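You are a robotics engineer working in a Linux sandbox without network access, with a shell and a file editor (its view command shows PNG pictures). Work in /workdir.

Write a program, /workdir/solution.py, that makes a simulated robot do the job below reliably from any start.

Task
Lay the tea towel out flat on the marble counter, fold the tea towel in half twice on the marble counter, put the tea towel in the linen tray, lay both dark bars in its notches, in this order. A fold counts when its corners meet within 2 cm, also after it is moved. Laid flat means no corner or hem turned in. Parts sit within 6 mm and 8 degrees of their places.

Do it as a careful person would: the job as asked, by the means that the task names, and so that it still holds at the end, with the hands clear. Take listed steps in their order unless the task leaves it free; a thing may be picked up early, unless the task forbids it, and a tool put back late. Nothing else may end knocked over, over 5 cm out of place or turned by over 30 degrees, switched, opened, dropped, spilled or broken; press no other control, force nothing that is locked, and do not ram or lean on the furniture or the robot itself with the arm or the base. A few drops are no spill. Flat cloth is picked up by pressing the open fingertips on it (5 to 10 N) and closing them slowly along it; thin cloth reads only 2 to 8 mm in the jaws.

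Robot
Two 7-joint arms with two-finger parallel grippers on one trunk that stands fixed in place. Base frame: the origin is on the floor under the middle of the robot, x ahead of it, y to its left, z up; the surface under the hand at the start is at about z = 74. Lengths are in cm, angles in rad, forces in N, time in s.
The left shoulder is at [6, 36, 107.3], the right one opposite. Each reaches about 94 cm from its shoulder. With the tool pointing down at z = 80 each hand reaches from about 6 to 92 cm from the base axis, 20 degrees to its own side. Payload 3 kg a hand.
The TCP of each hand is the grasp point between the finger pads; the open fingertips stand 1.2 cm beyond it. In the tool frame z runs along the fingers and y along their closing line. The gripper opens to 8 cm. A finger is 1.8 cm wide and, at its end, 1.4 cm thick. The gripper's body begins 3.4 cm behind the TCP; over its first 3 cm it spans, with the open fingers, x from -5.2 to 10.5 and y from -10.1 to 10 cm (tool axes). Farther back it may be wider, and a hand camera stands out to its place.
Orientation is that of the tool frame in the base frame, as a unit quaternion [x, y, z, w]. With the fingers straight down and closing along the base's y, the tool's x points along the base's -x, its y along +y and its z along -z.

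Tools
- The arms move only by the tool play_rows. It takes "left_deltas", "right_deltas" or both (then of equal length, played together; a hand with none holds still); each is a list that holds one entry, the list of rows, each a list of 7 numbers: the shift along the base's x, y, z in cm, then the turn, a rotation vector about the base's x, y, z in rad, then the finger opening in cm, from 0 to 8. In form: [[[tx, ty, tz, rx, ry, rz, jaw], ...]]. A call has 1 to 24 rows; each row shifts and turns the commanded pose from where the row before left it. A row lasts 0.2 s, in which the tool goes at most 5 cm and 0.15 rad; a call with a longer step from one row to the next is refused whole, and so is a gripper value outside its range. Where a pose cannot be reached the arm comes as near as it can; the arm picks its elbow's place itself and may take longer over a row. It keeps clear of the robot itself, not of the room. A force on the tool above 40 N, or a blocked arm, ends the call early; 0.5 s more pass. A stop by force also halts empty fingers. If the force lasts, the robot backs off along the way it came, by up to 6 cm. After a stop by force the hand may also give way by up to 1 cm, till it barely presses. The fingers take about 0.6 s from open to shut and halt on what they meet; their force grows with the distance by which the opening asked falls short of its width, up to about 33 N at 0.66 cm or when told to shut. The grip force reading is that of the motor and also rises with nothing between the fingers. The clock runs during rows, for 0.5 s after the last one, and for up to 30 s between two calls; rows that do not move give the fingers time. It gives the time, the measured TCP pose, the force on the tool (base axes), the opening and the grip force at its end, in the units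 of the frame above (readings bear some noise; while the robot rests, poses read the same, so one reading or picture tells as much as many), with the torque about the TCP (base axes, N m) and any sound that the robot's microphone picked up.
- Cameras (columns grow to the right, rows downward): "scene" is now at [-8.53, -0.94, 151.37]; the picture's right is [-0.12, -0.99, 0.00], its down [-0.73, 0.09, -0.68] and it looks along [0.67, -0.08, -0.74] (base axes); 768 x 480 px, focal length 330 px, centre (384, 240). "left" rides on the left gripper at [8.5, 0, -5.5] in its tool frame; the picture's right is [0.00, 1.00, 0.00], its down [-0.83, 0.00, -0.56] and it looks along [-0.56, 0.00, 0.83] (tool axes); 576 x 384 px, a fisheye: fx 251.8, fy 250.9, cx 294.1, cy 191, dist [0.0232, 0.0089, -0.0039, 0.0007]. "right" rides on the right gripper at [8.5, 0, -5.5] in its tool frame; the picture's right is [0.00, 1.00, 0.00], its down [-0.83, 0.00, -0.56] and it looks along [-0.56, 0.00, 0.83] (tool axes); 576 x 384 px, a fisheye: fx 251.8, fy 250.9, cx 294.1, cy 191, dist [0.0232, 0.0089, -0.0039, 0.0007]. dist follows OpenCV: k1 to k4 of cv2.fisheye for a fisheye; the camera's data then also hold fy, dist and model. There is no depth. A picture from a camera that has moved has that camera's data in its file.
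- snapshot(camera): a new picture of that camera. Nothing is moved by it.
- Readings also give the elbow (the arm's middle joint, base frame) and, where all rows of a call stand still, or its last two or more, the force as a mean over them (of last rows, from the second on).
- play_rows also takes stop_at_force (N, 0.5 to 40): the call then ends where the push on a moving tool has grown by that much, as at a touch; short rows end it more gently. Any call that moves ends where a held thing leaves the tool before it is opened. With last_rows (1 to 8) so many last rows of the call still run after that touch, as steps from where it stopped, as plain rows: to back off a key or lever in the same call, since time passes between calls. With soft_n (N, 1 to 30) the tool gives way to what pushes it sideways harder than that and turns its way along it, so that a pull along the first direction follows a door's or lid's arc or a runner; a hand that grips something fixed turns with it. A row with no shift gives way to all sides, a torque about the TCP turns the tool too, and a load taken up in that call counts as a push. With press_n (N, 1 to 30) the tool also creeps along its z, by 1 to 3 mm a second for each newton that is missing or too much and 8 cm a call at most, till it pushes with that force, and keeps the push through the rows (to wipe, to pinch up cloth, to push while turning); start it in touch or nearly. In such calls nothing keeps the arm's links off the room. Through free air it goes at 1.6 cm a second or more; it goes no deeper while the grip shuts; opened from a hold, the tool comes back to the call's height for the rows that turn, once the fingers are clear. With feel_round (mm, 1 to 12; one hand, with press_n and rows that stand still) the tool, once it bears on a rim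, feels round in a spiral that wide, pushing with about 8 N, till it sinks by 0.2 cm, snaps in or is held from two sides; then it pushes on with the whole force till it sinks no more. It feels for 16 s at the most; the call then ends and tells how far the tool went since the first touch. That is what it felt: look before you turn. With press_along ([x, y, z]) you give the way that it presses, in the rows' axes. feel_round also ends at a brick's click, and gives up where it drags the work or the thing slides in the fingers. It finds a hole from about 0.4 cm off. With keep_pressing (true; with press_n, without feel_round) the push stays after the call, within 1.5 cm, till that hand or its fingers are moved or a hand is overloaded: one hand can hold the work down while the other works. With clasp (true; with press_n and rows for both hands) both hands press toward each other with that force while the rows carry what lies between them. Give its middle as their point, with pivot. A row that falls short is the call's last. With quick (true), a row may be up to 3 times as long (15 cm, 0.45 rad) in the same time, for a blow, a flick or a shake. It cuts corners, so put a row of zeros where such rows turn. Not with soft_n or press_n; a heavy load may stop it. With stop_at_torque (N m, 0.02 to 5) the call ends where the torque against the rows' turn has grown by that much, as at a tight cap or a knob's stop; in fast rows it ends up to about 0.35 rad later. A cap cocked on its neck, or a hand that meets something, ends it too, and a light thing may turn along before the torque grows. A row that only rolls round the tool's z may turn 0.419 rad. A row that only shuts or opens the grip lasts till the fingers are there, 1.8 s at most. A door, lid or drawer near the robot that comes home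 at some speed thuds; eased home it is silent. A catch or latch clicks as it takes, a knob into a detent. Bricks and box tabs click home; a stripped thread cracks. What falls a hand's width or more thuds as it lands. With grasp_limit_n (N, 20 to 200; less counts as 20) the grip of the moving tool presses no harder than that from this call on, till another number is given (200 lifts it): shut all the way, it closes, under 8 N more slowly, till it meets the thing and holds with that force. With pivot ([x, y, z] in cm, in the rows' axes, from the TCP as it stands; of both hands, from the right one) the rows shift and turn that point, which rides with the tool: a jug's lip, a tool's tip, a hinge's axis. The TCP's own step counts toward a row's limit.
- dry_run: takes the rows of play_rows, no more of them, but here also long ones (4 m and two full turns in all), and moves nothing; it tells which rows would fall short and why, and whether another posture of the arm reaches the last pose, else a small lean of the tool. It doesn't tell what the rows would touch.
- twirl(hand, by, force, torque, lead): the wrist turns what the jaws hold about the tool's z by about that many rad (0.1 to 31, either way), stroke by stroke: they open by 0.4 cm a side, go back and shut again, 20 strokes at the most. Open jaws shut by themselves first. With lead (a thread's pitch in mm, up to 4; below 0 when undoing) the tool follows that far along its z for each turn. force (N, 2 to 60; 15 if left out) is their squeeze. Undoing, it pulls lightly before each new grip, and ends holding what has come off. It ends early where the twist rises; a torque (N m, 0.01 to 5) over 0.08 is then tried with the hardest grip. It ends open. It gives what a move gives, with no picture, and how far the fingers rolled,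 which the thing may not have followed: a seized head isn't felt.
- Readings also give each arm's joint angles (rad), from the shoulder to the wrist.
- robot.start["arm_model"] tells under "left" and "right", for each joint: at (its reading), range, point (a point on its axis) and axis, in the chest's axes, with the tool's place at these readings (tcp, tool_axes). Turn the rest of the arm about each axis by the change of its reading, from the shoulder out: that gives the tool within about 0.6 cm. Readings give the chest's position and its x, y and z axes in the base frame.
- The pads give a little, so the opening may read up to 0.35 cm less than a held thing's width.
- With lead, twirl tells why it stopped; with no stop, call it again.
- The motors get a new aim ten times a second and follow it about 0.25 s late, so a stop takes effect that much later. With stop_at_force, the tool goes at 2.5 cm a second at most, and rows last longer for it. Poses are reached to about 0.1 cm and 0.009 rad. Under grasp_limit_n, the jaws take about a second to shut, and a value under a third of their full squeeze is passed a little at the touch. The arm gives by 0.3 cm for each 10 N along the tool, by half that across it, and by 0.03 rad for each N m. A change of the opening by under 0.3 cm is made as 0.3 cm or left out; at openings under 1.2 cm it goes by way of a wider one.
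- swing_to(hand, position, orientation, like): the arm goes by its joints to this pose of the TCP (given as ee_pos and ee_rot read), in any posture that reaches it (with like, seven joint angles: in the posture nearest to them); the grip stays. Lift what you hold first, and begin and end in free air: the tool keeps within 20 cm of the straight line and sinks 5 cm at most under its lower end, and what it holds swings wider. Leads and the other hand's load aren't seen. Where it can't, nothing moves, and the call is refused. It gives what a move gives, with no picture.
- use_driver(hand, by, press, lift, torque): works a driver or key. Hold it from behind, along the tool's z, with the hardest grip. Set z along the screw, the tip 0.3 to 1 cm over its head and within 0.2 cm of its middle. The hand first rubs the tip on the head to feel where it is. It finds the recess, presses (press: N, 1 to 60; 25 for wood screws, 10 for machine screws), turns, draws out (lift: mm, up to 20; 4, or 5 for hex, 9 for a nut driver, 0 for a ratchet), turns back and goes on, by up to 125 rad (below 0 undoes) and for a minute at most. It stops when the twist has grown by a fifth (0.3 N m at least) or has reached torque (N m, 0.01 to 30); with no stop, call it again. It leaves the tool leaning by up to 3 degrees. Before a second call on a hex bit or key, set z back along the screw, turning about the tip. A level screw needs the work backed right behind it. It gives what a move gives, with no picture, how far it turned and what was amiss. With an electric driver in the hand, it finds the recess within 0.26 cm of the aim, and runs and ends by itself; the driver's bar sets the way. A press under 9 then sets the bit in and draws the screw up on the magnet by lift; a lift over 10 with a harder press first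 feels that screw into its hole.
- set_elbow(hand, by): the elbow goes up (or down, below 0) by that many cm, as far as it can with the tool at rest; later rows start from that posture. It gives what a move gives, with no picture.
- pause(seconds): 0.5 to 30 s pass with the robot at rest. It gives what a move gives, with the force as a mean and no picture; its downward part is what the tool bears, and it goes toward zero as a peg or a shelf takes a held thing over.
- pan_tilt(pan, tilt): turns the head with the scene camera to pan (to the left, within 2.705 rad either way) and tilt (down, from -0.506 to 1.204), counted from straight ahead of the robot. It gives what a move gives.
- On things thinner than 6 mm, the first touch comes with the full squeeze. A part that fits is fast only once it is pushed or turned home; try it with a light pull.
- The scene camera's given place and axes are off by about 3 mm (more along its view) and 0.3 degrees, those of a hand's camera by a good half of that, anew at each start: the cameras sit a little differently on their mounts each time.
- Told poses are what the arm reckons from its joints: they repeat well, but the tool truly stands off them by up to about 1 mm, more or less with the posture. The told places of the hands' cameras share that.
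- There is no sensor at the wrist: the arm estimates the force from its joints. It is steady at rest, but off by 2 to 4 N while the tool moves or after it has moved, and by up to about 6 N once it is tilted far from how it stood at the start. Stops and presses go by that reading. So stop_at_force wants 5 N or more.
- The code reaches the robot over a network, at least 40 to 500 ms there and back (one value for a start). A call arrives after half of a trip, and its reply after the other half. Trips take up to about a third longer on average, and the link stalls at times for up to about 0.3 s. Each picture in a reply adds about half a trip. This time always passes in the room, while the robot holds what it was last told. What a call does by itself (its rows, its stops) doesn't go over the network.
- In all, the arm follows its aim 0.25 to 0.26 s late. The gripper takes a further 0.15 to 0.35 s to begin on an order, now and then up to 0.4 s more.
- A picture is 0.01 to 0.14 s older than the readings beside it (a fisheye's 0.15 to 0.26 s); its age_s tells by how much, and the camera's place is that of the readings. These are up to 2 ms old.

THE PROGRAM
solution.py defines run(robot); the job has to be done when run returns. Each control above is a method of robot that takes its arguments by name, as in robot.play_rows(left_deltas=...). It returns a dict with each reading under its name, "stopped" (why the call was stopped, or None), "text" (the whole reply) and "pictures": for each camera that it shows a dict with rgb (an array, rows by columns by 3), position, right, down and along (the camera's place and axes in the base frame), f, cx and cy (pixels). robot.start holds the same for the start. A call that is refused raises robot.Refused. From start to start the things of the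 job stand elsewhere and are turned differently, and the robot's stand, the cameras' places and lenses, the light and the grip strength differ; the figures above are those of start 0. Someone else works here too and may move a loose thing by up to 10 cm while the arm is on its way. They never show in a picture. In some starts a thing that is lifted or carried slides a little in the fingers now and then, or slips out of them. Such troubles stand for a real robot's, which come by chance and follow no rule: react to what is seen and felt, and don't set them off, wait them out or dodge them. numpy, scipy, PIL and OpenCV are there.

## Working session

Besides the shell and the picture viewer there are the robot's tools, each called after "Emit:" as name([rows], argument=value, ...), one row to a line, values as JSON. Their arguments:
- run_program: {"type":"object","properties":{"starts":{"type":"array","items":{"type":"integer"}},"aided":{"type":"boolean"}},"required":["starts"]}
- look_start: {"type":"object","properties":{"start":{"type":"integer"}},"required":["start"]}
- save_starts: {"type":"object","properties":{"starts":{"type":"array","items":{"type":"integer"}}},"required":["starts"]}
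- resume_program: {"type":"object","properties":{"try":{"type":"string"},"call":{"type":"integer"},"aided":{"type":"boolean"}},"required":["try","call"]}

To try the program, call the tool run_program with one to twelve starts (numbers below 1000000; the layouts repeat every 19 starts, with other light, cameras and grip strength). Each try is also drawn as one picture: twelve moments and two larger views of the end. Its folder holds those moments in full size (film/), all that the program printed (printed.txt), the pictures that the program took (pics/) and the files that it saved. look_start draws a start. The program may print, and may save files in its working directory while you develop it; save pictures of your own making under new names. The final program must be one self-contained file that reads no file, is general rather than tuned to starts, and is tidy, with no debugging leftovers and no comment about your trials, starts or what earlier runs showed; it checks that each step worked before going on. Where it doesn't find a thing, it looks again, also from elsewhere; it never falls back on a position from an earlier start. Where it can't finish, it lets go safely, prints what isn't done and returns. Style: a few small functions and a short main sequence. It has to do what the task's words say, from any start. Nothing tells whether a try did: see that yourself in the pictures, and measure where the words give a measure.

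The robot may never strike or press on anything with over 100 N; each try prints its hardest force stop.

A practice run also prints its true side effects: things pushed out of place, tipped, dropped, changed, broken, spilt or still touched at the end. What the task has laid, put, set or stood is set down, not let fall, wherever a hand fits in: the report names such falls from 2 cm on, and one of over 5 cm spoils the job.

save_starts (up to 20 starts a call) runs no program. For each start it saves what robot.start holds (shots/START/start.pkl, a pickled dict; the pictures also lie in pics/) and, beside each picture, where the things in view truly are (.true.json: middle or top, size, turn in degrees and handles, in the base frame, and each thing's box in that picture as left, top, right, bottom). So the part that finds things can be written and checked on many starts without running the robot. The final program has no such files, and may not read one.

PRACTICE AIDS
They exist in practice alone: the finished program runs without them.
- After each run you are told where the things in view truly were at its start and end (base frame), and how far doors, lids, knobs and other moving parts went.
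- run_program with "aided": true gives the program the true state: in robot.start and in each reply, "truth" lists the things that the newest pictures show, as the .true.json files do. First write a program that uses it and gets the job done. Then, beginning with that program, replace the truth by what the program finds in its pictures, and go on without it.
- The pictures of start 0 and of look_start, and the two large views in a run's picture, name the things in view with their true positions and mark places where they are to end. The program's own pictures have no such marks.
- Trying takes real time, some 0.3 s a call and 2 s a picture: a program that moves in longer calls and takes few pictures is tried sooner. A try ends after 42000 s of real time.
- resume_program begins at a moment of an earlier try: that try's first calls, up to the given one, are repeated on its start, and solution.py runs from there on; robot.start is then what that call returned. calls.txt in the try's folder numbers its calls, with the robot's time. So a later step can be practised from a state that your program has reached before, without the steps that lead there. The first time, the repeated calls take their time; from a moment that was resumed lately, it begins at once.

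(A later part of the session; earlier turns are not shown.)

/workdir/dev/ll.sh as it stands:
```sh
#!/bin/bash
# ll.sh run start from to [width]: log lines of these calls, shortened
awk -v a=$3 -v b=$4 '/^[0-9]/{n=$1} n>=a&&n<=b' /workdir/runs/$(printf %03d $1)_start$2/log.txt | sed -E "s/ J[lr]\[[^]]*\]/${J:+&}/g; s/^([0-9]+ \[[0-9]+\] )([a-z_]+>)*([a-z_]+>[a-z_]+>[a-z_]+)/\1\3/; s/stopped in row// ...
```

Emit:
run_program(starts=[541,543,545,547,549,551,553,555,557,559,561,563], aided=true)

```text
start 541: the program ran to its end; ended at 79 s after 52 calls; force stops 0; side effects: none; picture: runs/092_start541/film.png
truly, at the start (base frame, cm): tea towel middle [51.8, 35.2, 76.2], its own corners [[35.4, 32.4, 74.1], [49.0, 28.6, 74.1], [62.5, 42.7, 74.1], [57.3, 38.6, 77.5]], 21% lying open; marble counter top [64.9, 1.0, 74.0], turned 90.0 degrees; linen tray top [63.5, -37.0, 74.8], turned -90.0 degrees; dark bar middle [39.1, -29.6, 74.8], turned -92.0 degrees; dark bar middle [45.3, -44.2, 74.8], turned -96.0 degrees; mailer leaflet middle [77.1, 3.1, 88.7], turned -77.0 degrees; linen tray middle [63.5, -37.0, 76.3], turned -90.0 degrees; pusher block middle [64.0, 57.5, 75.8], turned -90.0 degrees; thick washer middle [56.5, 58.5, 74.4], turned -90.0 degrees; grounds drawer middle [46.4, -62.8, 76.3], turned -90.0 degrees; wing nut middle [45.0, 57.5, 75.2], turned -120.0 degrees
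truly, at the end (base frame, cm): tea towel middle [51.8, 35.2, 76.2], its own corners [[35.4, 32.4, 74.1], [49.0, 28.6, 74.1], [62.5, 42.7, 74.1], [57.3, 38.6, 77.5]], 21% lying open; marble counter top [64.9, 1.0, 74.0], turned 90.0 degrees; linen tray top [63.5, -37.0, 74.8], turned -90.0 degrees; dark bar middle [69.6, -37.1, 78.0], turned -90.0 degrees; dark bar middle [57.6, -37.0, 78.0], turned -90.0 degrees; linen tray middle [63.5, -37.0, 76.3], turned -90.0 degrees; hopper lid middle [70.5, -58.3, 74.7], turned -90.0 degrees; copper hopper middle [60.5, -62.8, 76.3], turned -90.0 degrees; wing nut middle [45.0, 57.5, 75.2], turned -120.0 degrees; grounds drawer middle [46.4, -62.8, 76.3], turned -90.0 degrees; thick washer middle [56.5, 58.5, 74.4], turned -90.0 degrees; wing nut middle [49.5, 64.5, 75.2], turned -70.0 degrees; ring burr middle [69.5, -68.3, 75.1], turned -20.0 degrees; pusher block middle [64.0, 57.5, 75.8], turned -90.0 degrees; thick washer middle [57.5, 65.0, 74.4], turned -90.0 degrees; follower disc middle [68.0, 65.0, 75.8], turned -90.0 degrees
truly, parts that move: blue mailer right inner wall turns from 90 (shut) to 0 (open) degrees: -0 at the start, -0 to -0 on the way, -0 at the end; blue mailer right wall top turns from 90 (shut) to 0 (open) degrees: -0 at the start, -0 to -0 on the way, -0 at the end; blue mailer right outer wall turns from 90 (shut) to 0 (open) degrees: -0 at the start, -0 to -0 on the way, -0 at the end

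start 543: the program ran to its end; ended at 97 s after 54 calls; force stops 0; side effects: none; picture: runs/092_start543/film.png
truly, at the start (base frame, cm): tea towel middle [64.5, 23.9, 76.0], its own corners [[48.5, 22.6, 74.1], [63.2, 17.3, 74.1], [74.0, 31.6, 74.1], [65.2, 24.5, 80.3]], 22% lying open; marble counter top [70.0, -14.0, 74.0], turned 90.0 degrees; linen tray top [68.5, -52.0, 74.8], turned -90.0 degrees; dark bar middle [44.5, -38.0, 74.8], turned 82.0 degrees; dark bar middle [49.6, -50.7, 74.8], turned -90.0 degrees
truly, at the end (base frame, cm): tea towel middle [64.5, 23.9, 76.0], its own corners [[48.5, 22.6, 74.1], [63.2, 17.3, 74.1], [74.0, 31.6, 74.1], [65.2, 24.5, 80.3]], 22% lying open; marble counter top [70.0, -14.0, 74.0], turned 90.0 degrees; linen tray top [68.0, -51.9, 74.8], turned -89.0 degrees; dark bar middle [73.9, -52.0, 78.0], turned 91.0 degrees; dark bar middle [61.9, -52.0, 78.0], turned -89.0 degrees; linen tray middle [68.0, -51.9, 76.3], turned -89.0 degrees; hopper lid middle [75.5, -73.3, 74.7], turned -90.0 degrees; copper hopper middle [65.5, -77.8, 76.3], turned -90.0 degrees; wing nut middle [50.0, 42.5, 75.2], turned -120.0 degrees; grounds drawer middle [51.4, -77.8, 76.3], turned -90.0 degrees; thick washer middle [61.5, 43.5, 74.4], turned -90.0 degrees; wing nut middle [54.5, 49.5, 75.2], turned -70.0 degrees; pusher block middle [69.0, 42.5, 75.8], turned -90.0 degrees; thick washer middle [62.5, 50.0, 74.4], turned -90.0 degrees; ring burr middle [74.5, -83.3, 75.1], turned -20.0 degrees; mailer leaflet middle [93.7, -24.3, 88.7], turned -90.0 degrees
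truly, parts that move: blue mailer right front ear turns from 90 (shut) to 0 (open) degrees: -0 at the start, -0 to -0 on the way, -0 at the end; blue mailer right inner wall turns from 90 (shut) to 0 (open) degrees: -0 at the start, -0 to -0 on the way, -0 at the end

start 545: the program ran to its end; ended at 110 s after 61 calls; force stops 0; side effects: none; picture: runs/092_start545/film.png
truly, at the start (base frame, cm): tea towel middle [67.9, 36.0, 76.0], its own corners [[52.7, 33.6, 74.1], [67.1, 29.3, 74.1], [78.0, 43.3, 74.1], [72.1, 41.9, 76.0]], 21% lying open; marble counter top [79.9, 1.0, 74.0], turned 90.0 degrees; linen tray top [78.5, -37.0, 74.8], turned -90.0 degrees; dark bar middle [55.4, -30.2, 74.8], turned -90.0 degrees; dark bar middle [60.0, -37.9, 74.8], turned -91.0 degrees; linen tray middle [78.5, -37.0, 76.3], turned -90.0 degrees
truly, at the end (base frame, cm): tea towel middle [67.9, 36.0, 76.0], its own corners [[52.7, 33.6, 74.1], [67.1, 29.3, 74.1], [78.0, 43.3, 74.1], [72.1, 41.9, 76.0]], 21% lying open; marble counter top [79.9, 1.0, 74.0], turned 90.0 degrees; linen tray top [78.6, -37.0, 74.8], turned -90.0 degrees; dark bar middle [84.7, -36.9, 78.0], turned -90.0 degrees; dark bar middle [72.7, -37.0, 78.0], turned -90.0 degrees; linen tray middle [78.6, -37.0, 76.3], turned -90.0 degrees; hopper lid middle [85.5, -58.3, 74.7], turned -90.0 degrees; copper hopper middle [75.5, -62.8, 76.3], turned -90.0 degrees; wing nut middle [60.0, 57.5, 75.2], turned -120.0 degrees; grounds drawer middle [61.4, -62.8, 76.3], turned -90.0 degrees; thick washer middle [71.5, 58.5, 74.4], turned -90.0 degrees; ring burr middle [84.5, -68.3, 75.1], turned -20.0 degrees; wing nut middle [64.5, 64.5, 75.2], turned -70.0 degrees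; pusher block middle [79.0, 57.5, 75.8], turned -90.0 degrees; thick washer middle [72.5, 65.0, 74.4], turned -90.0 degrees; follower disc middle [83.0, 65.0, 75.8], turned -90.0 degrees

start 547: the program ran to its end; ended at 118 s after 70 calls; force stops 0; side effects: none; picture: runs/092_start547/film.png
truly, at the start (base frame, cm): tea towel middle [73.4, 42.6, 76.2], its own corners [[57.6, 40.1, 74.1], [70.2, 35.9, 74.1], [83.6, 50.1, 74.1], [77.6, 47.2, 78.1]], 21% lying open; marble counter top [79.9, 6.0, 74.0], turned 90.0 degrees; linen tray top [78.5, -32.0, 74.8], turned -90.0 degrees; dark bar middle [55.4, -19.7, 74.8], turned -96.0 degrees; dark bar middle [61.2, -32.0, 74.8], turned -91.0 degrees; linen tray middle [78.5, -32.0, 76.3], turned -90.0 degrees; mailer leaflet middle [96.9, 2.9, 88.7], turned -102.0 degrees
truly, at the end (base frame, cm): tea towel middle [73.4, 42.6, 76.2], its own corners [[57.6, 40.1, 74.1], [70.2, 35.9, 74.1], [83.6, 50.1, 74.1], [77.6, 47.2, 78.1]], 21% lying open; marble counter top [79.9, 6.0, 74.0], turned 90.0 degrees; linen tray top [78.6, -32.0, 74.8], turned -90.0 degrees; dark bar middle [84.7, -32.1, 78.0], turned -90.0 degrees; dark bar middle [72.6, -32.3, 78.0], turned -90.0 degrees; linen tray middle [78.6, -32.0, 76.3], turned -90.0 degrees; hopper lid middle [85.5, -53.3, 74.7], turned -90.0 degrees; copper hopper middle [75.5, -57.8, 76.3], turned -90.0 degrees; grounds drawer middle [61.4, -57.8, 76.3], turned -90.0 degrees; wing nut middle [60.0, 62.5, 75.2], turned -120.0 degrees; thick washer middle [71.5, 63.5, 74.4], turned -90.0 degrees; ring burr middle [84.5, -63.3, 75.1], turned -20.0 degrees; wing nut middle [64.5, 69.5, 75.2], turned -70.0 degrees; pusher block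 middle [79.0, 62.5, 75.8], turned -90.0 degrees; thick washer middle [72.5, 70.0, 74.4], turned -90.0 degrees; mailer leaflet middle [96.9, 2.9, 88.7], turned -102.0 degrees
truly, parts that move: blue mailer right front ear turns from 90 (shut) to 0 (open) degrees: -0 at the start, -0 to -0 on the way, -0 at the end; blue mailer right outer wall turns from 90 (shut) to 0 (open) degrees: -0 at the start, -0 to -0 on the way, -0 at the end; blue mailer front wall turns from 90 (shut) to 0 (open) degrees: 0 at the start, 0 to 0 on the way, 0 at the end; blue mailer left front ear turns from 90 (shut) to 0 (open) degrees: -0 at the start, -0 to -0 on the way, -0 at the end

start 549: the program ran to its end; ended at 170 s after 114 calls; force stops 2, the hardest at 52 N; side effects: none; picture: runs/092_start549/film.png
truly, at the start (base frame, cm): tea towel middle [60.0, 28.2, 76.1], its own corners [[44.4, 31.5, 74.1], [56.0, 22.7, 74.1], [70.5, 32.5, 74.1], [65.5, 33.4, 78.6]], 22% lying open; marble counter top [70.0, -4.0, 74.0], turned 90.0 degrees; linen tray top [68.5, -42.0, 74.8], turned -90.0 degrees; dark bar middle [45.0, -40.8, 74.8], turned -95.0 degrees; dark bar middle [50.9, -41.0, 74.8], turned 92.0 degrees; linen tray middle [68.5, -42.0, 76.3], turned -90.0 degrees; mailer leaflet middle [86.6, 6.6, 88.7], turned -77.0 degrees; grounds drawer middle [51.4, -67.8, 76.3], turned -90.0 degrees; copper hopper middle [65.5, -67.8, 76.3], turned -90.0 degrees
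truly, at the end (base frame, cm): tea towel middle [60.0, 28.2, 76.1], its own corners [[44.4, 31.5, 74.1], [56.0, 22.7, 74.1], [70.5, 32.5, 74.1], [65.5, 33.4, 78.6]], 22% lying open; marble counter top [70.0, -4.0, 74.0], turned 90.0 degrees; linen tray top [65.7, -41.7, 74.8], turned -90.0 degrees; dark bar middle [71.7, -41.7, 78.0], turned -90.0 degrees; dark bar middle [59.5, -41.7, 78.7], turned 89.0 degrees; linen tray middle [65.7, -41.7, 76.3], turned -90.0 degrees; copper hopper middle [65.5, -67.8, 76.3], turned -90.0 degrees; grounds drawer middle [51.4, -67.8, 76.3], turned -90.0 degrees; hopper lid middle [75.5, -63.3, 74.7], turned -90.0 degrees; wing nut middle [50.0, 52.5, 75.2], turned -120.0 degrees; thick washer middle [61.5, 53.5, 74.4], turned -90.0 degrees; wing nut middle [54.5, 59.5, 75.2], turned -70.0 degrees; pusher block middle [69.0, 52.5, 75.8], turned -90.0 degrees; ring burr middle [74.5, -73.3, 75.1], turned -20.0 degrees; thick washer middle [62.5, 60.0, 74.4], turned -90.0 degrees; follower disc middle [73.0, 60.0, 75.8], turned -90.0 degrees
truly, parts that move: blue mailer front wall turns from 90 (shut) to 0 (open) degrees: 0 at the start, 0 to 0 on the way, 0 at the end

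start 551: the program ran to its end; ended at 108 s after 63 calls; force stops 0; side effects: none; picture: runs/092_start551/film.png
truly, at the start (base frame, cm): tea towel middle [66.6, 24.0, 76.1], its own corners [[51.0, 19.4, 74.1], [65.8, 16.9, 74.1], [74.7, 32.6, 74.1], [68.4, 25.5, 81.4]], 22% lying open; marble counter top [74.9, -9.0, 74.0], turned 90.0 degrees; linen tray top [73.5, -47.0, 74.8], turned -90.0 degrees; dark bar middle [51.4, -42.7, 74.8], turned -93.0 degrees; dark bar middle [56.5, -46.5, 74.8], turned -92.0 degrees; linen tray middle [73.5, -47.0, 76.3], turned -90.0 degrees
truly, at the end (base frame, cm): tea towel middle [66.6, 24.0, 76.1], its own corners [[51.0, 19.4, 74.1], [65.8, 16.9, 74.1], [74.7, 32.6, 74.1], [68.4, 25.5, 81.4]], 22% lying open; marble counter top [74.9, -9.0, 74.0], turned 90.0 degrees; linen tray top [73.8, -47.0, 74.8], turned -90.0 degrees; dark bar middle [79.9, -47.1, 78.0], turned -90.0 degrees; dark bar middle [67.9, -46.9, 78.0], turned -90.0 degrees; linen tray middle [73.8, -47.0, 76.3], turned -90.0 degrees; hopper lid middle [80.5, -68.3, 74.7], turned -90.0 degrees; copper hopper middle [70.5, -72.8, 76.3], turned -90.0 degrees; wing nut middle [55.0, 47.5, 75.2], turned -120.0 degrees; grounds drawer middle [56.4, -72.8, 76.3], turned -90.0 degrees; thick washer middle [66.5, 48.5, 74.4], turned -90.0 degrees; ring burr middle [79.5, -78.3, 75.1], turned -20.0 degrees; wing nut middle [59.5, 54.5, 75.2], turned -70.0 degrees; pusher block middle [74.0, 47.5, 75.8], turned -90.0 degrees; thick washer middle [67.5, 55.0, 74.4], turned -90.0 degrees; follower disc middle [78.0, 55.0, 75.8], turned -90.0 degrees
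truly, parts that move: blue mailer front wall turns from 90 (shut) to 0 (open) degrees: 0 at the start, 0 to 0 on the way, 0 at the end; blue mailer left front ear turns from 90 (shut) to 0 (open) degrees: -0 at the start, -0 to -0 on the way, -0 at the end

start 553: the program ran to its end; ended at 82 s after 52 calls; force stops 0; side effects: none; picture: runs/092_start553/film.png
truly, at the start (base frame, cm): tea towel middle [63.0, 27.7, 75.9], its own corners [[47.2, 24.6, 74.1], [60.1, 20.1, 74.1], [71.7, 35.6, 74.1], [67.3, 35.6, 74.7]], 21% lying open; marble counter top [69.9, -4.0, 74.0], turned 90.0 degrees; linen tray top [68.5, -42.0, 74.8], turned -90.0 degrees; dark bar middle [45.6, -32.2, 74.8], turned -95.0 degrees; dark bar middle [50.4, -37.3, 74.8], turned -91.0 degrees; mailer leaflet middle [86.4, -1.4, 88.7], turned -93.0 degrees; linen tray middle [68.5, -42.0, 76.3], turned -90.0 degrees
truly, at the end (base frame, cm): tea towel middle [63.0, 27.7, 75.9], its own corners [[47.2, 24.6, 74.1], [60.1, 20.1, 74.1], [71.7, 35.6, 74.1], [67.3, 35.6, 74.7]], 21% lying open; marble counter top [69.9, -4.0, 74.0], turned 90.0 degrees; linen tray top [68.2, -42.0, 74.8], turned -90.0 degrees; dark bar middle [74.1, -42.0, 78.0], turned -90.0 degrees; dark bar middle [62.1, -42.1, 78.0], turned -90.0 degrees; linen tray middle [68.2, -42.0, 76.3], turned -90.0 degrees; hopper lid middle [75.5, -63.3, 74.7], turned -90.0 degrees; copper hopper middle [65.5, -67.8, 76.3], turned -90.0 degrees; wing nut middle [50.0, 52.5, 75.2], turned -120.0 degrees; grounds drawer middle [51.4, -67.8, 76.3], turned -90.0 degrees; thick washer middle [61.5, 53.5, 74.4], turned -90.0 degrees; wing nut middle [54.5, 59.5, 75.2], turned -70.0 degrees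; ring burr middle [74.5, -73.3, 75.1], turned -20.0 degrees; pusher block middle [69.0, 52.5, 75.8], turned -90.0 degrees; thick washer middle [62.5, 60.0, 74.4], turned -90.0 degrees; follower disc middle [73.0, 60.0, 75.8], turned -90.0 degrees
truly, parts that move: blue mailer right inner wall turns from 90 (shut) to 0 (open) degrees: -0 at the start, -0 to -0 on the way, -0 at the end; blue mailer right front ear turns from 90 (shut) to 0 (open) degrees: -0 at the start, -0 to -0 on the way, -0 at the end; blue mailer right outer wall turns from 90 (shut) to 0 (open) degrees: -0 at the start, -0 to -0 on the way, -0 at the end

start 555: the program ran to its end; ended at 121 s after 61 calls; force stops 0; side effects: none; picture: runs/092_start555/film.png
truly, at the start (base frame, cm): tea towel middle [65.4, 37.1, 75.9], its own corners [[49.2, 35.3, 74.1], [64.2, 30.4, 74.1], [74.0, 45.8, 74.1], [70.2, 41.0, 75.1]], 23% lying open; marble counter top [70.0, -4.0, 74.0], turned 90.0 degrees; linen tray top [68.5, -42.0, 74.8], turned -90.0 degrees; dark bar middle [46.2, -42.7, 74.8], turned -90.0 degrees; dark bar middle [51.3, -41.4, 74.8], turned -88.0 degrees; mailer leaflet middle [87.5, -2.2, 88.7], turned -99.0 degrees; linen tray middle [68.5, -42.0, 76.3], turned -90.0 degrees; wing nut middle [50.0, 52.5, 75.2], turned -120.0 degrees
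truly, at the end (base frame, cm): tea towel middle [65.4, 37.1, 75.9], its own corners [[49.2, 35.3, 74.1], [64.2, 30.4, 74.1], [74.0, 45.8, 74.1], [70.2, 41.0, 75.1]], 23% lying open; marble counter top [70.0, -4.0, 74.0], turned 90.0 degrees; linen tray top [68.5, -42.0, 74.8], turned -90.0 degrees; dark bar middle [74.6, -42.2, 78.0], turned -90.0 degrees; dark bar middle [62.5, -41.9, 78.0], turned -90.0 degrees; linen tray middle [68.5, -42.0, 76.3], turned -90.0 degrees; hopper lid middle [75.5, -63.3, 74.7], turned -90.0 degrees; copper hopper middle [65.5, -67.8, 76.3], turned -90.0 degrees; wing nut middle [50.0, 52.5, 75.2], turned -120.0 degrees; grounds drawer middle [51.4, -67.8, 76.3], turned -90.0 degrees; thick washer middle [61.5, 53.5, 74.4], turned -90.0 degrees; wing nut middle [54.5, 59.5, 75.2], turned -70.0 degrees; ring burr middle [74.5, -73.3, 75.1], turned -20.0 degrees; pusher block middle [69.0, 52.5, 75.8], turned -90.0 degrees; thick washer middle [62.5, 60.0, 74.4], turned -90.0 degrees; follower disc middle [73.0, 60.0, 75.8], turned -90.0 degrees
truly, parts that move: blue mailer right front ear turns from 90 (shut) to 0 (open) degrees: -0 at the start, -0 to -0 on the way, -0 at the end; blue mailer front wall turns from 90 (shut) to 0 (open) degrees: 0 at the start, 0 to 0 on the way, 0 at the end

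start 557: the program ran to its end; ended at 87 s after 61 calls; force stops 0; side effects: none; picture: runs/092_start557/film.png
truly, at the start (base frame, cm): tea towel middle [59.9, 17.5, 75.9], its own corners [[44.7, 15.0, 74.1], [59.5, 10.9, 74.2], [68.0, 27.4, 74.1], [58.7, 15.3, 80.3]], 20% lying open; marble counter top [70.0, -14.0, 74.0], turned 90.0 degrees; linen tray top [68.5, -52.0, 74.8], turned -90.0 degrees; dark bar middle [44.4, -49.2, 74.8], turned -87.0 degrees; dark bar middle [49.7, -51.8, 74.8], turned -95.0 degrees; mailer leaflet middle [86.4, -7.9, 88.7], turned -98.0 degrees; linen tray middle [68.5, -52.0, 76.3], turned -90.0 degrees; grounds drawer middle [51.4, -77.8, 76.3], turned -90.0 degrees; copper hopper middle [65.5, -77.8, 76.3], turned -90.0 degrees
truly, at the end (base frame, cm): tea towel middle [59.9, 17.5, 75.9], its own corners [[44.7, 15.0, 74.1], [59.5, 10.9, 74.2], [68.0, 27.4, 74.1], [58.7, 15.3, 80.3]], 20% lying open; marble counter top [70.0, -14.0, 74.0], turned 90.0 degrees; linen tray top [68.6, -52.0, 74.8], turned -90.0 degrees; dark bar middle [74.7, -52.0, 78.0], turned -90.0 degrees; dark bar middle [62.6, -52.2, 78.0], turned -90.0 degrees; linen tray middle [68.6, -52.0, 76.3], turned -90.0 degrees; hopper lid middle [75.5, -73.3, 74.7], turned -90.0 degrees; copper hopper middle [65.5, -77.8, 76.3], turned -90.0 degrees; wing nut middle [50.0, 42.5, 75.2], turned -120.0 degrees; grounds drawer middle [51.4, -77.8, 76.3], turned -90.0 degrees; thick washer middle [61.5, 43.5, 74.4], turned -90.0 degrees; wing nut middle [54.5, 49.5, 75.2], turned -70.0 degrees; pusher block middle [69.0, 42.5, 75.8], turned -90.0 degrees; thick washer middle [62.5, 50.0, 74.4], turned -90.0 degrees; ring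 burr middle [74.5, -83.3, 75.1], turned -20.0 degrees; follower disc middle [73.0, 50.0, 75.8], turned -90.0 degrees

start 559: the program ran to its end; ended at 86 s after 52 calls; force stops 0; side effects: none; picture: runs/092_start559/film.png
truly, at the start (base frame, cm): tea towel middle [64.1, 29.7, 76.4], its own corners [[49.0, 34.8, 74.1], [59.4, 24.3, 74.2], [76.2, 32.4, 74.1], [62.6, 24.4, 78.0]], 20% lying open; marble counter top [70.0, -4.0, 74.0], turned 90.0 degrees; linen tray top [68.5, -42.0, 74.8], turned -90.0 degrees; dark bar middle [44.0, -40.4, 74.8], turned -94.0 degrees; dark bar middle [50.0, -38.5, 74.8], turned -91.0 degrees; mailer leaflet middle [83.2, 5.2, 88.7], turned -91.0 degrees; linen tray middle [68.5, -42.0, 76.3], turned -90.0 degrees
truly, at the end (base frame, cm): tea towel middle [64.1, 29.7, 76.4], its own corners [[49.0, 34.8, 74.1], [59.4, 24.3, 74.2], [76.2, 32.4, 74.1], [62.6, 24.4, 78.0]], 20% lying open; marble counter top [70.0, -4.0, 74.0], turned 90.0 degrees; linen tray top [68.5, -42.0, 74.8], turned -90.0 degrees; dark bar middle [74.4, -42.0, 78.0], turned -90.0 degrees; dark bar middle [62.4, -42.0, 78.0], turned -90.0 degrees; linen tray middle [68.5, -42.0, 76.3], turned -90.0 degrees; hopper lid middle [75.5, -63.3, 74.7], turned -90.0 degrees; copper hopper middle [65.5, -67.8, 76.3], turned -90.0 degrees; wing nut middle [50.0, 52.5, 75.2], turned -120.0 degrees; grounds drawer middle [51.4, -67.8, 76.3], turned -90.0 degrees; thick washer middle [61.5, 53.5, 74.4], turned -90.0 degrees; ring burr middle [74.5, -73.3, 75.1], turned -20.0 degrees; wing nut middle [54.5, 59.5, 75.2], turned -70.0 degrees; pusher block middle [69.0, 52.5, 75.8], turned -90.0 degrees; thick washer middle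 [62.5, 60.0, 74.4], turned -90.0 degrees; follower disc middle [73.0, 60.0, 75.8], turned -90.0 degrees

start 561: the program ran to its end; ended at 103 s after 62 calls; force stops 0; side effects: none; picture: runs/092_start561/film.png
truly, at the start (base frame, cm): tea towel middle [63.5, 40.9, 75.9], its own corners [[47.8, 39.8, 74.1], [59.5, 34.5, 74.1], [73.6, 47.8, 74.1], [64.0, 48.0, 74.3]], 23% lying open; marble counter top [74.9, 1.0, 74.0], turned 90.0 degrees; linen tray top [73.5, -37.0, 74.8], turned -90.0 degrees; dark bar middle [47.9, -31.1, 74.8], turned -93.0 degrees; dark bar middle [55.3, -25.4, 74.8], turned 82.0 degrees; linen tray middle [73.5, -37.0, 76.3], turned -90.0 degrees; mailer leaflet middle [92.6, 14.0, 88.7], turned -85.0 degrees
truly, at the end (base frame, cm): tea towel middle [63.5, 40.9, 75.9], its own corners [[47.8, 39.8, 74.1], [59.5, 34.5, 74.1], [73.6, 47.8, 74.1], [64.0, 48.0, 74.3]], 23% lying open; marble counter top [74.9, 1.0, 74.0], turned 90.0 degrees; linen tray top [73.5, -37.0, 74.8], turned -90.0 degrees; dark bar middle [79.5, -36.9, 78.0], turned -90.0 degrees; dark bar middle [67.4, -36.9, 78.0], turned 90.0 degrees; linen tray middle [73.5, -37.0, 76.3], turned -90.0 degrees; hopper lid middle [80.5, -58.3, 74.7], turned -90.0 degrees; copper hopper middle [70.5, -62.8, 76.3], turned -90.0 degrees; wing nut middle [55.0, 57.5, 75.2], turned -120.0 degrees; grounds drawer middle [56.4, -62.8, 76.3], turned -90.0 degrees; thick washer middle [66.5, 58.5, 74.4], turned -90.0 degrees; ring burr middle [79.5, -68.3, 75.1], turned -20.0 degrees; wing nut middle [59.5, 64.5, 75.2], turned -70.0 degrees; pusher block middle [74.0, 57.5, 75.8], turned -90.0 degrees; thick washer middle [67.5, 65.0, 74.4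], turned -90.0 degrees; follower disc middle [78.0, 65.0, 75.8], turned -90.0 degrees
truly, parts that move: blue mailer right inner wall turns from 90 (shut) to 0 (open) degrees: -0 at the start, -0 to -0 on the way, -0 at the end; blue mailer right front ear turns from 90 (shut) to 0 (open) degrees: -0 at the start, -0 to -0 on the way, -0 at the end; blue mailer right outer wall turns from 90 (shut) to 0 (open) degrees: -0 at the start, -0 to -0 on the way, -0 at the end

start 563: the program ran to its end; ended at 94 s after 61 calls; force stops 0; side effects: none; picture: runs/092_start563/film.png
truly, at the start (base frame, cm): tea towel middle [59.9, 36.0, 76.1], its own corners [[44.1, 34.7, 74.1], [58.9, 29.5, 74.1], [69.5, 43.6, 74.1], [64.8, 41.6, 75.9]], 23% lying open; marble counter top [69.9, 1.0, 74.0], turned 90.0 degrees; linen tray top [68.5, -37.0, 74.8], turned -90.0 degrees; dark bar middle [44.8, -37.5, 74.8], turned -93.0 degrees; dark bar middle [51.1, -37.2, 74.8], turned -95.0 degrees; linen tray middle [68.5, -37.0, 76.3], turned -90.0 degrees; pusher block middle [69.0, 57.5, 75.8], turned -90.0 degrees; thick washer middle [61.5, 58.5, 74.4], turned -90.0 degrees; wing nut middle [50.0, 57.5, 75.2], turned -120.0 degrees; mailer leaflet middle [89.1, 0.4, 88.7], turned -80.0 degrees
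truly, at the end (base frame, cm): tea towel middle [59.9, 36.0, 76.1], its own corners [[44.1, 34.7, 74.1], [58.9, 29.5, 74.1], [69.5, 43.6, 74.1], [64.8, 41.6, 75.9]], 23% lying open; marble counter top [69.9, 1.0, 74.0], turned 90.0 degrees; linen tray top [68.5, -37.0, 74.8], turned -90.0 degrees; dark bar middle [74.5, -37.0, 78.0], turned -90.0 degrees; dark bar middle [62.4, -36.9, 78.0], turned -90.0 degrees; linen tray middle [68.5, -37.0, 76.3], turned -90.0 degrees; hopper lid middle [75.5, -58.3, 74.7], turned -90.0 degrees; copper hopper middle [65.5, -62.8, 76.3], turned -90.0 degrees; wing nut middle [50.0, 57.5, 75.2], turned -120.0 degrees; grounds drawer middle [51.4, -62.8, 76.3], turned -90.0 degrees; thick washer middle [61.5, 58.5, 74.4], turned -90.0 degrees; ring burr middle [74.5, -68.3, 75.1], turned -20.0 degrees; wing nut middle [54.5, 64.5, 75.2], turned -70.0 degrees; pusher block middle [69.0, 57.5, 75.8], turned -90.0 degrees; thick washer middle [62.5, 65.0, 74.4], turned -90.0 degrees; follower disc middle [73.0, 65.0, 75.8], turned -90.0 degrees
truly, parts that move: blue mailer right front ear turns from 90 (shut) to 0 (open) degrees: -0 at the start, -0 to -0 on the way, -0 at the end; blue mailer front wall turns from 90 (shut) to 0 (open) degrees: 0 at the start, 0 to 0 on the way, 0 at the end
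```

```bash
cd /workdir && for d in runs/092_*; do mkdir -p keep/$(basename $d); cp -r $d/pics keep/$(basename $d)/; done; for d in runs/092_*; do echo $d; cat $d/printed.txt | head; done; dev/ll.sh 92 549 14 120 200
```

```text
runs/092_start541
runs/092_start543
runs/092_start545
runs/092_start547
runs/092_start549
runs/092_start551
runs/092_start553
runs/092_start555
runs/092_start557
runs/092_start559
runs/092_start561
runs/092_start563
14 [0] move_bar>take_bar>look right
   fit_box [44.72,-40.95,85.18]
15 [16] move_bar>take_bar>move R[44.7,-40.9,79.6] F[0,0,0] o3.15
16 [19] take_bar>feel>feel R[44.7,-41.1,75.5] F[-2,0,2] o3.15
17 [20] take_bar>grip>shift R[44.7,-41.1,75.5] F[-2,0,2] o1.54
      B [44.7,-40.8,74.8,-95.0,0.0] [50.9,-41.0,74.8,92.0,0.0]
18 [22] move_bar>take_bar>move R[44.7,-40.9,81.4] F[-2,0,0] o1.54
      B [44.7,-40.6,80.7,-95.0,0.0] [50.9,-41.0,74.8,92.0,0.0]
19 [25] move_bar>seat_bar>move R[74.2,-42.3,81.3] F[-2,1,0] o1.54
      B [74.2,-42.0,80.6,-90.0,0.0] [50.9,-41.0,74.8,92.0,0.0]
20 [0] seat_bar>feel>look right
21 [0] seat_bar>feel>look scene
22 [28] seat_bar>feel>feel R[74.3,-42.3,78.7] F[0,0,0] o1.54 STOP  7 (right hand): the force on the tool changed by as muc
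      B [74.3,-42.0,78.0,-90.0,0.0] [50.9,-41.0,74.8,92.0,0.0]
      Y [68.4,-42.0,76.3,-90.0]
23 [29] release>grip>shift R[74.2,-42.3,78.7] F[0,-1,0] o3.14
      B [74.2,-42.0,78.0,-90.0,0.0] [50.9,-41.0,74.8,92.0,0.0]
      Y [68.3,-42.0,76.3,-90.0]
24 [30] release>rise>move R[74.2,-42.3,88.0] F[-2,0,-1] o3.14
25 [33] lay_bars>see_tray>move R[51.3,-39.8,106.0] F[-1,0,0] o8.0
26 [0] lay_bars>see_tray>look right
   find_boxes (28.0, 22.8) 74.0 [67.95,-42.2,0.24]
   find_boxes (24.4, 1.6) 74.0 [50.47,-41.21,92.3] [75.91,-43.01,91.37]
27 [35] stroke>grip>shift R[51.3,-39.8,106.0] F[-1,0,0] o8.0
28 [36] fetch_bar>stroke>move R[50.4,-41.2,88.0] F[-2,0,1] o8.0
29 [37] stroke>touch_down>move R[50.5,-41.2,80.5] F[-1,0,0] o8.0
30 [39] touch_down>feel>feel R[50.5,-41.2,77.8] F[-1,0,1] o8.0
31 [45] fetch_bar>stroke>press R[50.6,-29.5,76.8] F[-1,-3,6] o8.0
      B [74.2,-42.0,78.0,-90.0,0.0] [51.1,-32.1,74.8,93.0,0.0]
32 [48] fetch_bar>stroke>press R[50.5,-22.4,76.8] F[-1,-4,6] o8.0
      B [74.2,-42.0,78.0,-90.0,0.0] [51.0,-25.0,74.8,93.0,0.0]
33 [49] stroke>rise>move R[50.4,-22.4,87.8] F[-1,0,-1] o8.0
34 [51] lay_bars>see_tray>move R[51.4,-39.8,106.1] F[-1,0,1] o8.0
35 [0] lay_bars>see_tray>look right
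   find_boxes (28.0, 22.8) 74.0 [67.93,-42.34,-0.06]
   find_boxes (24.4, 1.6) 74.0 [50.57,-25.5,93.19] [76.1,-43.11,91.25]
36 [54] move_bar>take_bar>move R[54.4,-25.2,88.0] F[-2,-1,0] o3.14
37 [0] move_bar>take_bar>look right
   fit_box [50.75,-25.2,92.87]
38 [57] move_bar>take_bar>move R[50.8,-25.2,79.5] F[-1,0,2] o3.14
39 [60] take_bar>feel>feel R[50.7,-25.2,75.6] F[-1,0,0] o3.14
40 [61] take_bar>grip>shift R[50.7,-25.2,75.6] F[-2,-1,0] o1.54
      B [74.2,-42.0,78.0,-90.0,0.0] [50.7,-25.0,74.8,93.0,0.0]
41 [62] move_bar>take_bar>move R[50.7,-25.2,81.5] F[-2,-1,1] o1.54
      B [74.2,-42.0,78.0,-90.0,0.0] [50.7,-25.0,80.7,93.0,0.0]
42 [64] move_bar>seat_bar>move R[60.1,-39.5,81.5] F[-1,0,0] o0.0 STOP  7 (right hand): the held thing left the tool; the comma
      B [74.2,-42.0,78.0,-90.0,0.0] [55.7,-32.4,79.1,92.0,17.0]
** Laying a bar again:  7 (right hand): the held thing left the tool
43 [66] release>grip>shift R[60.0,-39.5,81.5] F[-1,-1,0] o3.1
44 [67] release>rise>move R[60.0,-39.4,88.0] F[0,0,-2] o3.1
45 [70] lay_bars>see_tray>move R[51.3,-39.8,106.1] F[-1,0,1] o8.0
46 [0] lay_bars>see_tray>look right
   find_boxes (28.0, 22.8) 74.0 [68.0,-42.23,0.19]
   find_boxes (24.4, 1.6) 74.0 [57.1,-28.49,84.99]
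47 [72] stroke>grip>shift R[51.3,-39.8,106.1] F[-2,1,0] o8.0
48 [74] fetch_bar>stroke>move R[57.1,-28.5,88.0] F[-1,0,0] o8.0
49 [75] stroke>touch_down>move R[57.2,-28.5,81.2] F[-1,-2,3] o8.0 STOP  2 (right hand): the force on the tool passed its limit 
      B [74.2,-42.0,78.0,-90.0,0.0] [55.7,-32.5,79.0,92.0,16.0]
** Looking at the bars again:  2 (right hand): the force on the tool passed its limit at 52 N (the readings are from after the stop)
50 [77] lay_bars>see_tray>move R[51.2,-39.7,105.9] F[-1,1,1] o8.0
      B [74.2,-42.0,78.0,-90.0,0.0] [55.5,-32.6,79.0,93.0,16.0]
51 [0] lay_bars>see_tray>look right
   find_boxes (28.0, 22.8) 74.0 [67.95,-42.25,0.02]
   find_boxes (24.4, 1.6) 74.0 [56.92,-28.74,86.99] [75.96,-42.98,91.88]
52 [78] stroke>grip>shift R[51.2,-39.7,105.9] F[0,0,0] o8.0
53 [80] fetch_bar>stroke>move R[56.9,-28.8,87.9] F[-1,-1,1] o8.0
54 [82] stroke>touch_down>move R[57.0,-28.7,81.1] F[-3,0,4] o8.0 STOP  2 (right hand): the force on the tool passed its limit 
** Looking at the bars again:  2 (right hand): the force on the tool passed its limit at 40 N (the readings are from after the stop)
55 [84] lay_bars>see_tray>move R[51.1,-31.8,105.9] F[-1,0,-1] o8.0
      B [74.2,-42.0,78.0,-90.0,0.0] [55.5,-32.7,79.0,94.0,16.0]
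56 [0] lay_bars>see_tray>look right
   find_boxes (28.0, 22.8) 74.0 [67.98,-42.2,-0.09]
   find_boxes (24.4, 1.6) 74.0 [56.71,-30.87,86.78]
   find_boxes (24.4, 1.6) 77.3 [55.41,-31.28,87.34]
57 [86] underside>grip>shift R[51.2,-31.8,105.9] F[0,0,0] o0.0
58 [90] fetch_bar>underside>move R[55.5,-31.3,83.0] F[-1,0,0] o0.0
59 [91] underside>feel>feel R[55.5,-31.3,81.4] F[0,0,2] o0.0 STOP  5 (right hand): the force on the tool changed by as muc
      B [74.2,-42.0,78.0,-90.0,0.0] [55.5,-33.0,79.4,94.0,1.0]
60 [93] underside>rise>move R[55.4,-31.3,88.0] F[-1,-1,0] o0.0
      B [74.2,-42.0,78.0,-90.0,0.0] [55.5,-33.2,78.9,95.0,16.0]
   find_boxes (24.4, 1.6) 78.44 [54.8,-32.72,86.77]
61 [94] move_bar>take_bar>move R[54.8,-32.7,83.0] F[-1,0,1] o3.1
62 [97] take_bar>feel>feel R[54.8,-32.7,79.9] F[-2,0,0] o3.1
63 [98] take_bar>grip>shift R[54.8,-32.7,79.9] F[-3,0,3] o1.54
      B [71.7,-41.7,78.0,-90.0,0.0] [54.8,-33.2,79.0,87.0,12.0]
      Y [65.7,-41.7,76.3,-90.0]
64 [99] move_bar>take_bar>move R[54.8,-32.7,85.9] F[-3,0,0] o1.54
      B [71.7,-41.7,78.0,-90.0,0.0] [54.7,-33.3,85.0,87.0,12.0]
65 [101] move_bar>seat_bar>move R[62.0,-42.2,81.4] F[-1,1,3] o1.54
      B [71.7,-41.7,78.0,-90.0,0.0] [62.0,-42.8,80.5,90.0,6.0]
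66 [0] seat_bar>feel>look right
67 [0] seat_bar>feel>look scene
68 [103] seat_bar>feel>feel R[61.9,-42.2,80.1] F[-1,1,1] o1.54 STOP  4 (right hand): the force on the tool changed by as muc
      B [71.7,-41.7,78.0,-90.0,0.0] [61.9,-42.8,79.4,90.0,0.0]
69 [106] move_bar>seat_bar>press R[62.0,-42.2,80.1] F[-1,0,7] o1.54
      B [71.7,-41.7,78.0,-90.0,0.0] [62.0,-42.8,79.4,90.0,0.0]
70 [108] move_bar>seat_bar>move R[62.3,-42.2,81.0] F[-1,1,-1] o1.54
      B [71.7,-41.7,78.0,-90.0,0.0] [62.3,-42.9,80.3,90.0,0.0]
71 [0] seat_bar>feel>look right
72 [0] seat_bar>feel>look scene
73 [110] seat_bar>feel>feel R[62.3,-42.2,80.1] F[-1,0,0] o1.54 STOP  4 (right hand): the force on the tool changed by as muc
      B [71.7,-41.7,78.0,-90.0,0.0] [62.3,-42.9,79.4,90.0,0.0]
74 [112] move_bar>seat_bar>press R[62.3,-42.2,80.1] F[-4,0,8] o1.54
75 [114] move_bar>seat_bar>move R[61.6,-42.2,81.0] F[0,0,0] o1.54
      B [71.7,-41.7,78.0,-90.0,0.0] [61.6,-42.9,80.3,90.0,0.0]
76 [0] seat_bar>feel>look right
77 [0] seat_bar>feel>look scene
78 [116] seat_bar>feel>feel R[61.6,-42.2,80.1] F[-2,0,0] o1.54 STOP  4 (right hand): the force on the tool changed by as muc
      B [71.7,-41.7,78.0,-90.0,0.0] [61.6,-42.9,79.4,90.0,0.0]
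79 [119] move_bar>seat_bar>press R[61.7,-42.2,80.1] F[-2,0,7] o1.54
      B [71.8,-41.7,78.0,-90.0,0.0] [61.7,-42.8,79.4,90.0,0.0]
80 [120] move_bar>seat_bar>move R[62.6,-42.2,81.0] F[-1,0,0] o1.54
      B [71.8,-41.7,78.0,-90.0,0.0] [62.6,-42.8,80.3,90.0,0.0]
81 [0] seat_bar>feel>look right
82 [0] seat_bar>feel>look scene
83 [122] seat_bar>feel>feel R[62.6,-42.2,80.1] F[-1,1,3] o1.54 STOP  4 (right hand): the force on the tool changed by as muc
      B [71.8,-41.7,78.0,-90.0,0.0] [62.6,-42.8,79.4,90.0,0.0]
84 [125] move_bar>seat_bar>press R[62.7,-42.2,80.1] F[-1,-1,7] o1.54
      B [71.8,-41.7,78.0,-90.0,0.0] [62.7,-42.8,79.4,90.0,0.0]
85 [126] move_bar>seat_bar>move R[61.2,-42.2,81.0] F[-1,0,0] o1.54
      B [71.8,-41.7,78.0,-90.0,0.0] [61.2,-42.9,80.3,90.0,0.0]
86 [0] seat_bar>feel>look right
87 [0] seat_bar>feel>look scene
88 [129] seat_bar>feel>feel R[61.2,-42.2,80.1] F[-2,-1,0] o1.54 STOP  4 (right hand): the force on the tool changed by as muc
      B [71.8,-41.7,78.0,-90.0,0.0] [61.2,-42.9,79.4,90.0,0.0]
89 [132] move_bar>seat_bar>press R[61.3,-42.2,80.1] F[1,-1,4] o1.54
      B [71.8,-41.7,78.0,-90.0,0.0] [61.3,-42.9,79.4,90.0,0.0]
90 [133] move_bar>seat_bar>move R[61.9,-42.2,81.0] F[-2,0,-1] o1.54
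      B [71.8,-41.7,78.0,-90.0,0.0] [61.9,-42.8,80.3,90.0,0.0]
91 [0] seat_bar>feel>look right
      B [71.8,-41.7,78.0,-90.0,0.0] [61.9,-42.9,80.3,90.0,0.0]
92 [0] seat_bar>feel>look scene
93 [135] seat_bar>feel>feel R[61.9,-42.2,80.0] F[-2,-1,-1] o1.54 STOP  4 (right hand): the force on the tool changed by as muc
      B [71.8,-41.7,78.0,-90.0,0.0] [61.8,-42.8,79.4,90.0,0.0]
94 [138] move_bar>seat_bar>press R[62.0,-42.2,80.0] F[0,-1,6] o1.54
      B [71.8,-41.7,78.0,-90.0,0.0] [62.0,-42.8,79.4,90.0,0.0]
** Laying a bar again: the bar does not find the notches
95 [139] move_bar>feel>feel R[62.0,-42.2,80.0] F[-2,-1,1] o1.54 STOP  3 (right hand): the force on the tool changed by as muc
96 [140] release>grip>shift R[61.9,-42.2,80.0] F[-1,-1,-1] o3.14
      B [71.8,-41.7,78.0,-90.0,0.0] [61.9,-42.8,79.4,90.0,0.0]
97 [142] release>rise>move R[61.9,-42.2,88.0] F[-2,0,0] o3.14
98 [145] lay_bars>see_tray>move R[51.2,-47.6,106.0] F[-1,0,-1] o8.0
99 [0] lay_bars>see_tray>look right
   find_boxes (28.0, 22.8) 74.0 [65.26,-42.04,0.35]
   find_boxes (24.4, 1.6) 74.0 [63.9,-43.77,90.78] [73.46,-42.55,92.16]
   find_boxes (24.4, 1.6) 77.3 [61.87,-42.91,90.92] [70.54,-41.8,92.13]
100 [148] underside>grip>shift R[51.2,-47.7,106.0] F[-1,0,1] o0.0
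101 [151] fetch_bar>underside>move R[61.9,-42.9,83.0] F[-1,0,1] o0.0
102 [153] underside>feel>feel R[61.9,-43.0,81.4] F[-2,-1,1] o0.0 STOP  6 (right hand): the force on the tool changed by as muc
103 [154] underside>rise>move R[61.8,-43.0,88.0] F[0,-1,1] o0.0
   find_boxes (24.4, 1.6) 78.42 [61.23,-43.21,90.09] [69.53,-41.56,92.16]
104 [156] move_bar>take_bar>move R[61.3,-43.2,83.0] F[-1,0,0] o3.1
105 [158] take_bar>feel>feel R[61.3,-43.2,79.8] F[-2,-1,0] o3.1
106 [159] take_bar>grip>shift R[61.2,-43.2,79.8] F[-2,-1,1] o1.54
      B [71.8,-41.7,78.0,-90.0,0.0] [61.2,-42.8,79.4,90.0,0.0]
107 [160] move_bar>take_bar>move R[61.2,-43.2,85.9] F[-1,0,0] o1.54
      B [71.8,-41.7,78.0,-90.0,0.0] [61.2,-42.9,85.4,90.0,0.0]
108 [162] move_bar>seat_bar>move R[59.2,-42.1,81.4] F[0,-1,1] o1.54
      B [71.8,-41.7,78.0,-90.0,0.0] [59.2,-41.7,81.0,90.0,1.0]
109 [0] seat_bar>feel>look right
      B [71.8,-41.7,78.0,-90.0,0.0] [59.2,-41.7,80.9,90.0,0.0]
110 [0] seat_bar>feel>look scene
111 [164] seat_bar>feel>feel R[59.2,-42.1,79.8] F[0,0,0] o1.54 STOP  5 (right hand): the force on the tool changed by as muc
      B [71.8,-41.7,78.0,-90.0,0.0] [59.2,-41.7,79.4,90.0,0.0]
112 [167] move_bar>seat_bar>press R[59.4,-42.1,79.4] F[1,-1,3] o1.54
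      B [71.7,-41.7,78.0,-90.0,0.0] [59.4,-41.7,79.0,89.0,2.0]
113 [168] release>grip>shift R[59.2,-42.1,79.3] F[0,0,0] o3.14
      B [71.7,-41.7,78.0,-90.0,0.0] [59.5,-41.7,78.7,89.0,13.0]
114 [170] release>rise>move R[59.3,-42.1,88.0] F[-1,0,2] o3.14
** le "solution.py", line 1475, in run     try: (globals().get("trial") or _run)(Spy(robot))          ~~~~~~~~~~~~~~~~~~~~~~~~~~~~~~~~^^^^^^^^^^^^   File "solution.py", line 1525, in trial     lay_bar
```

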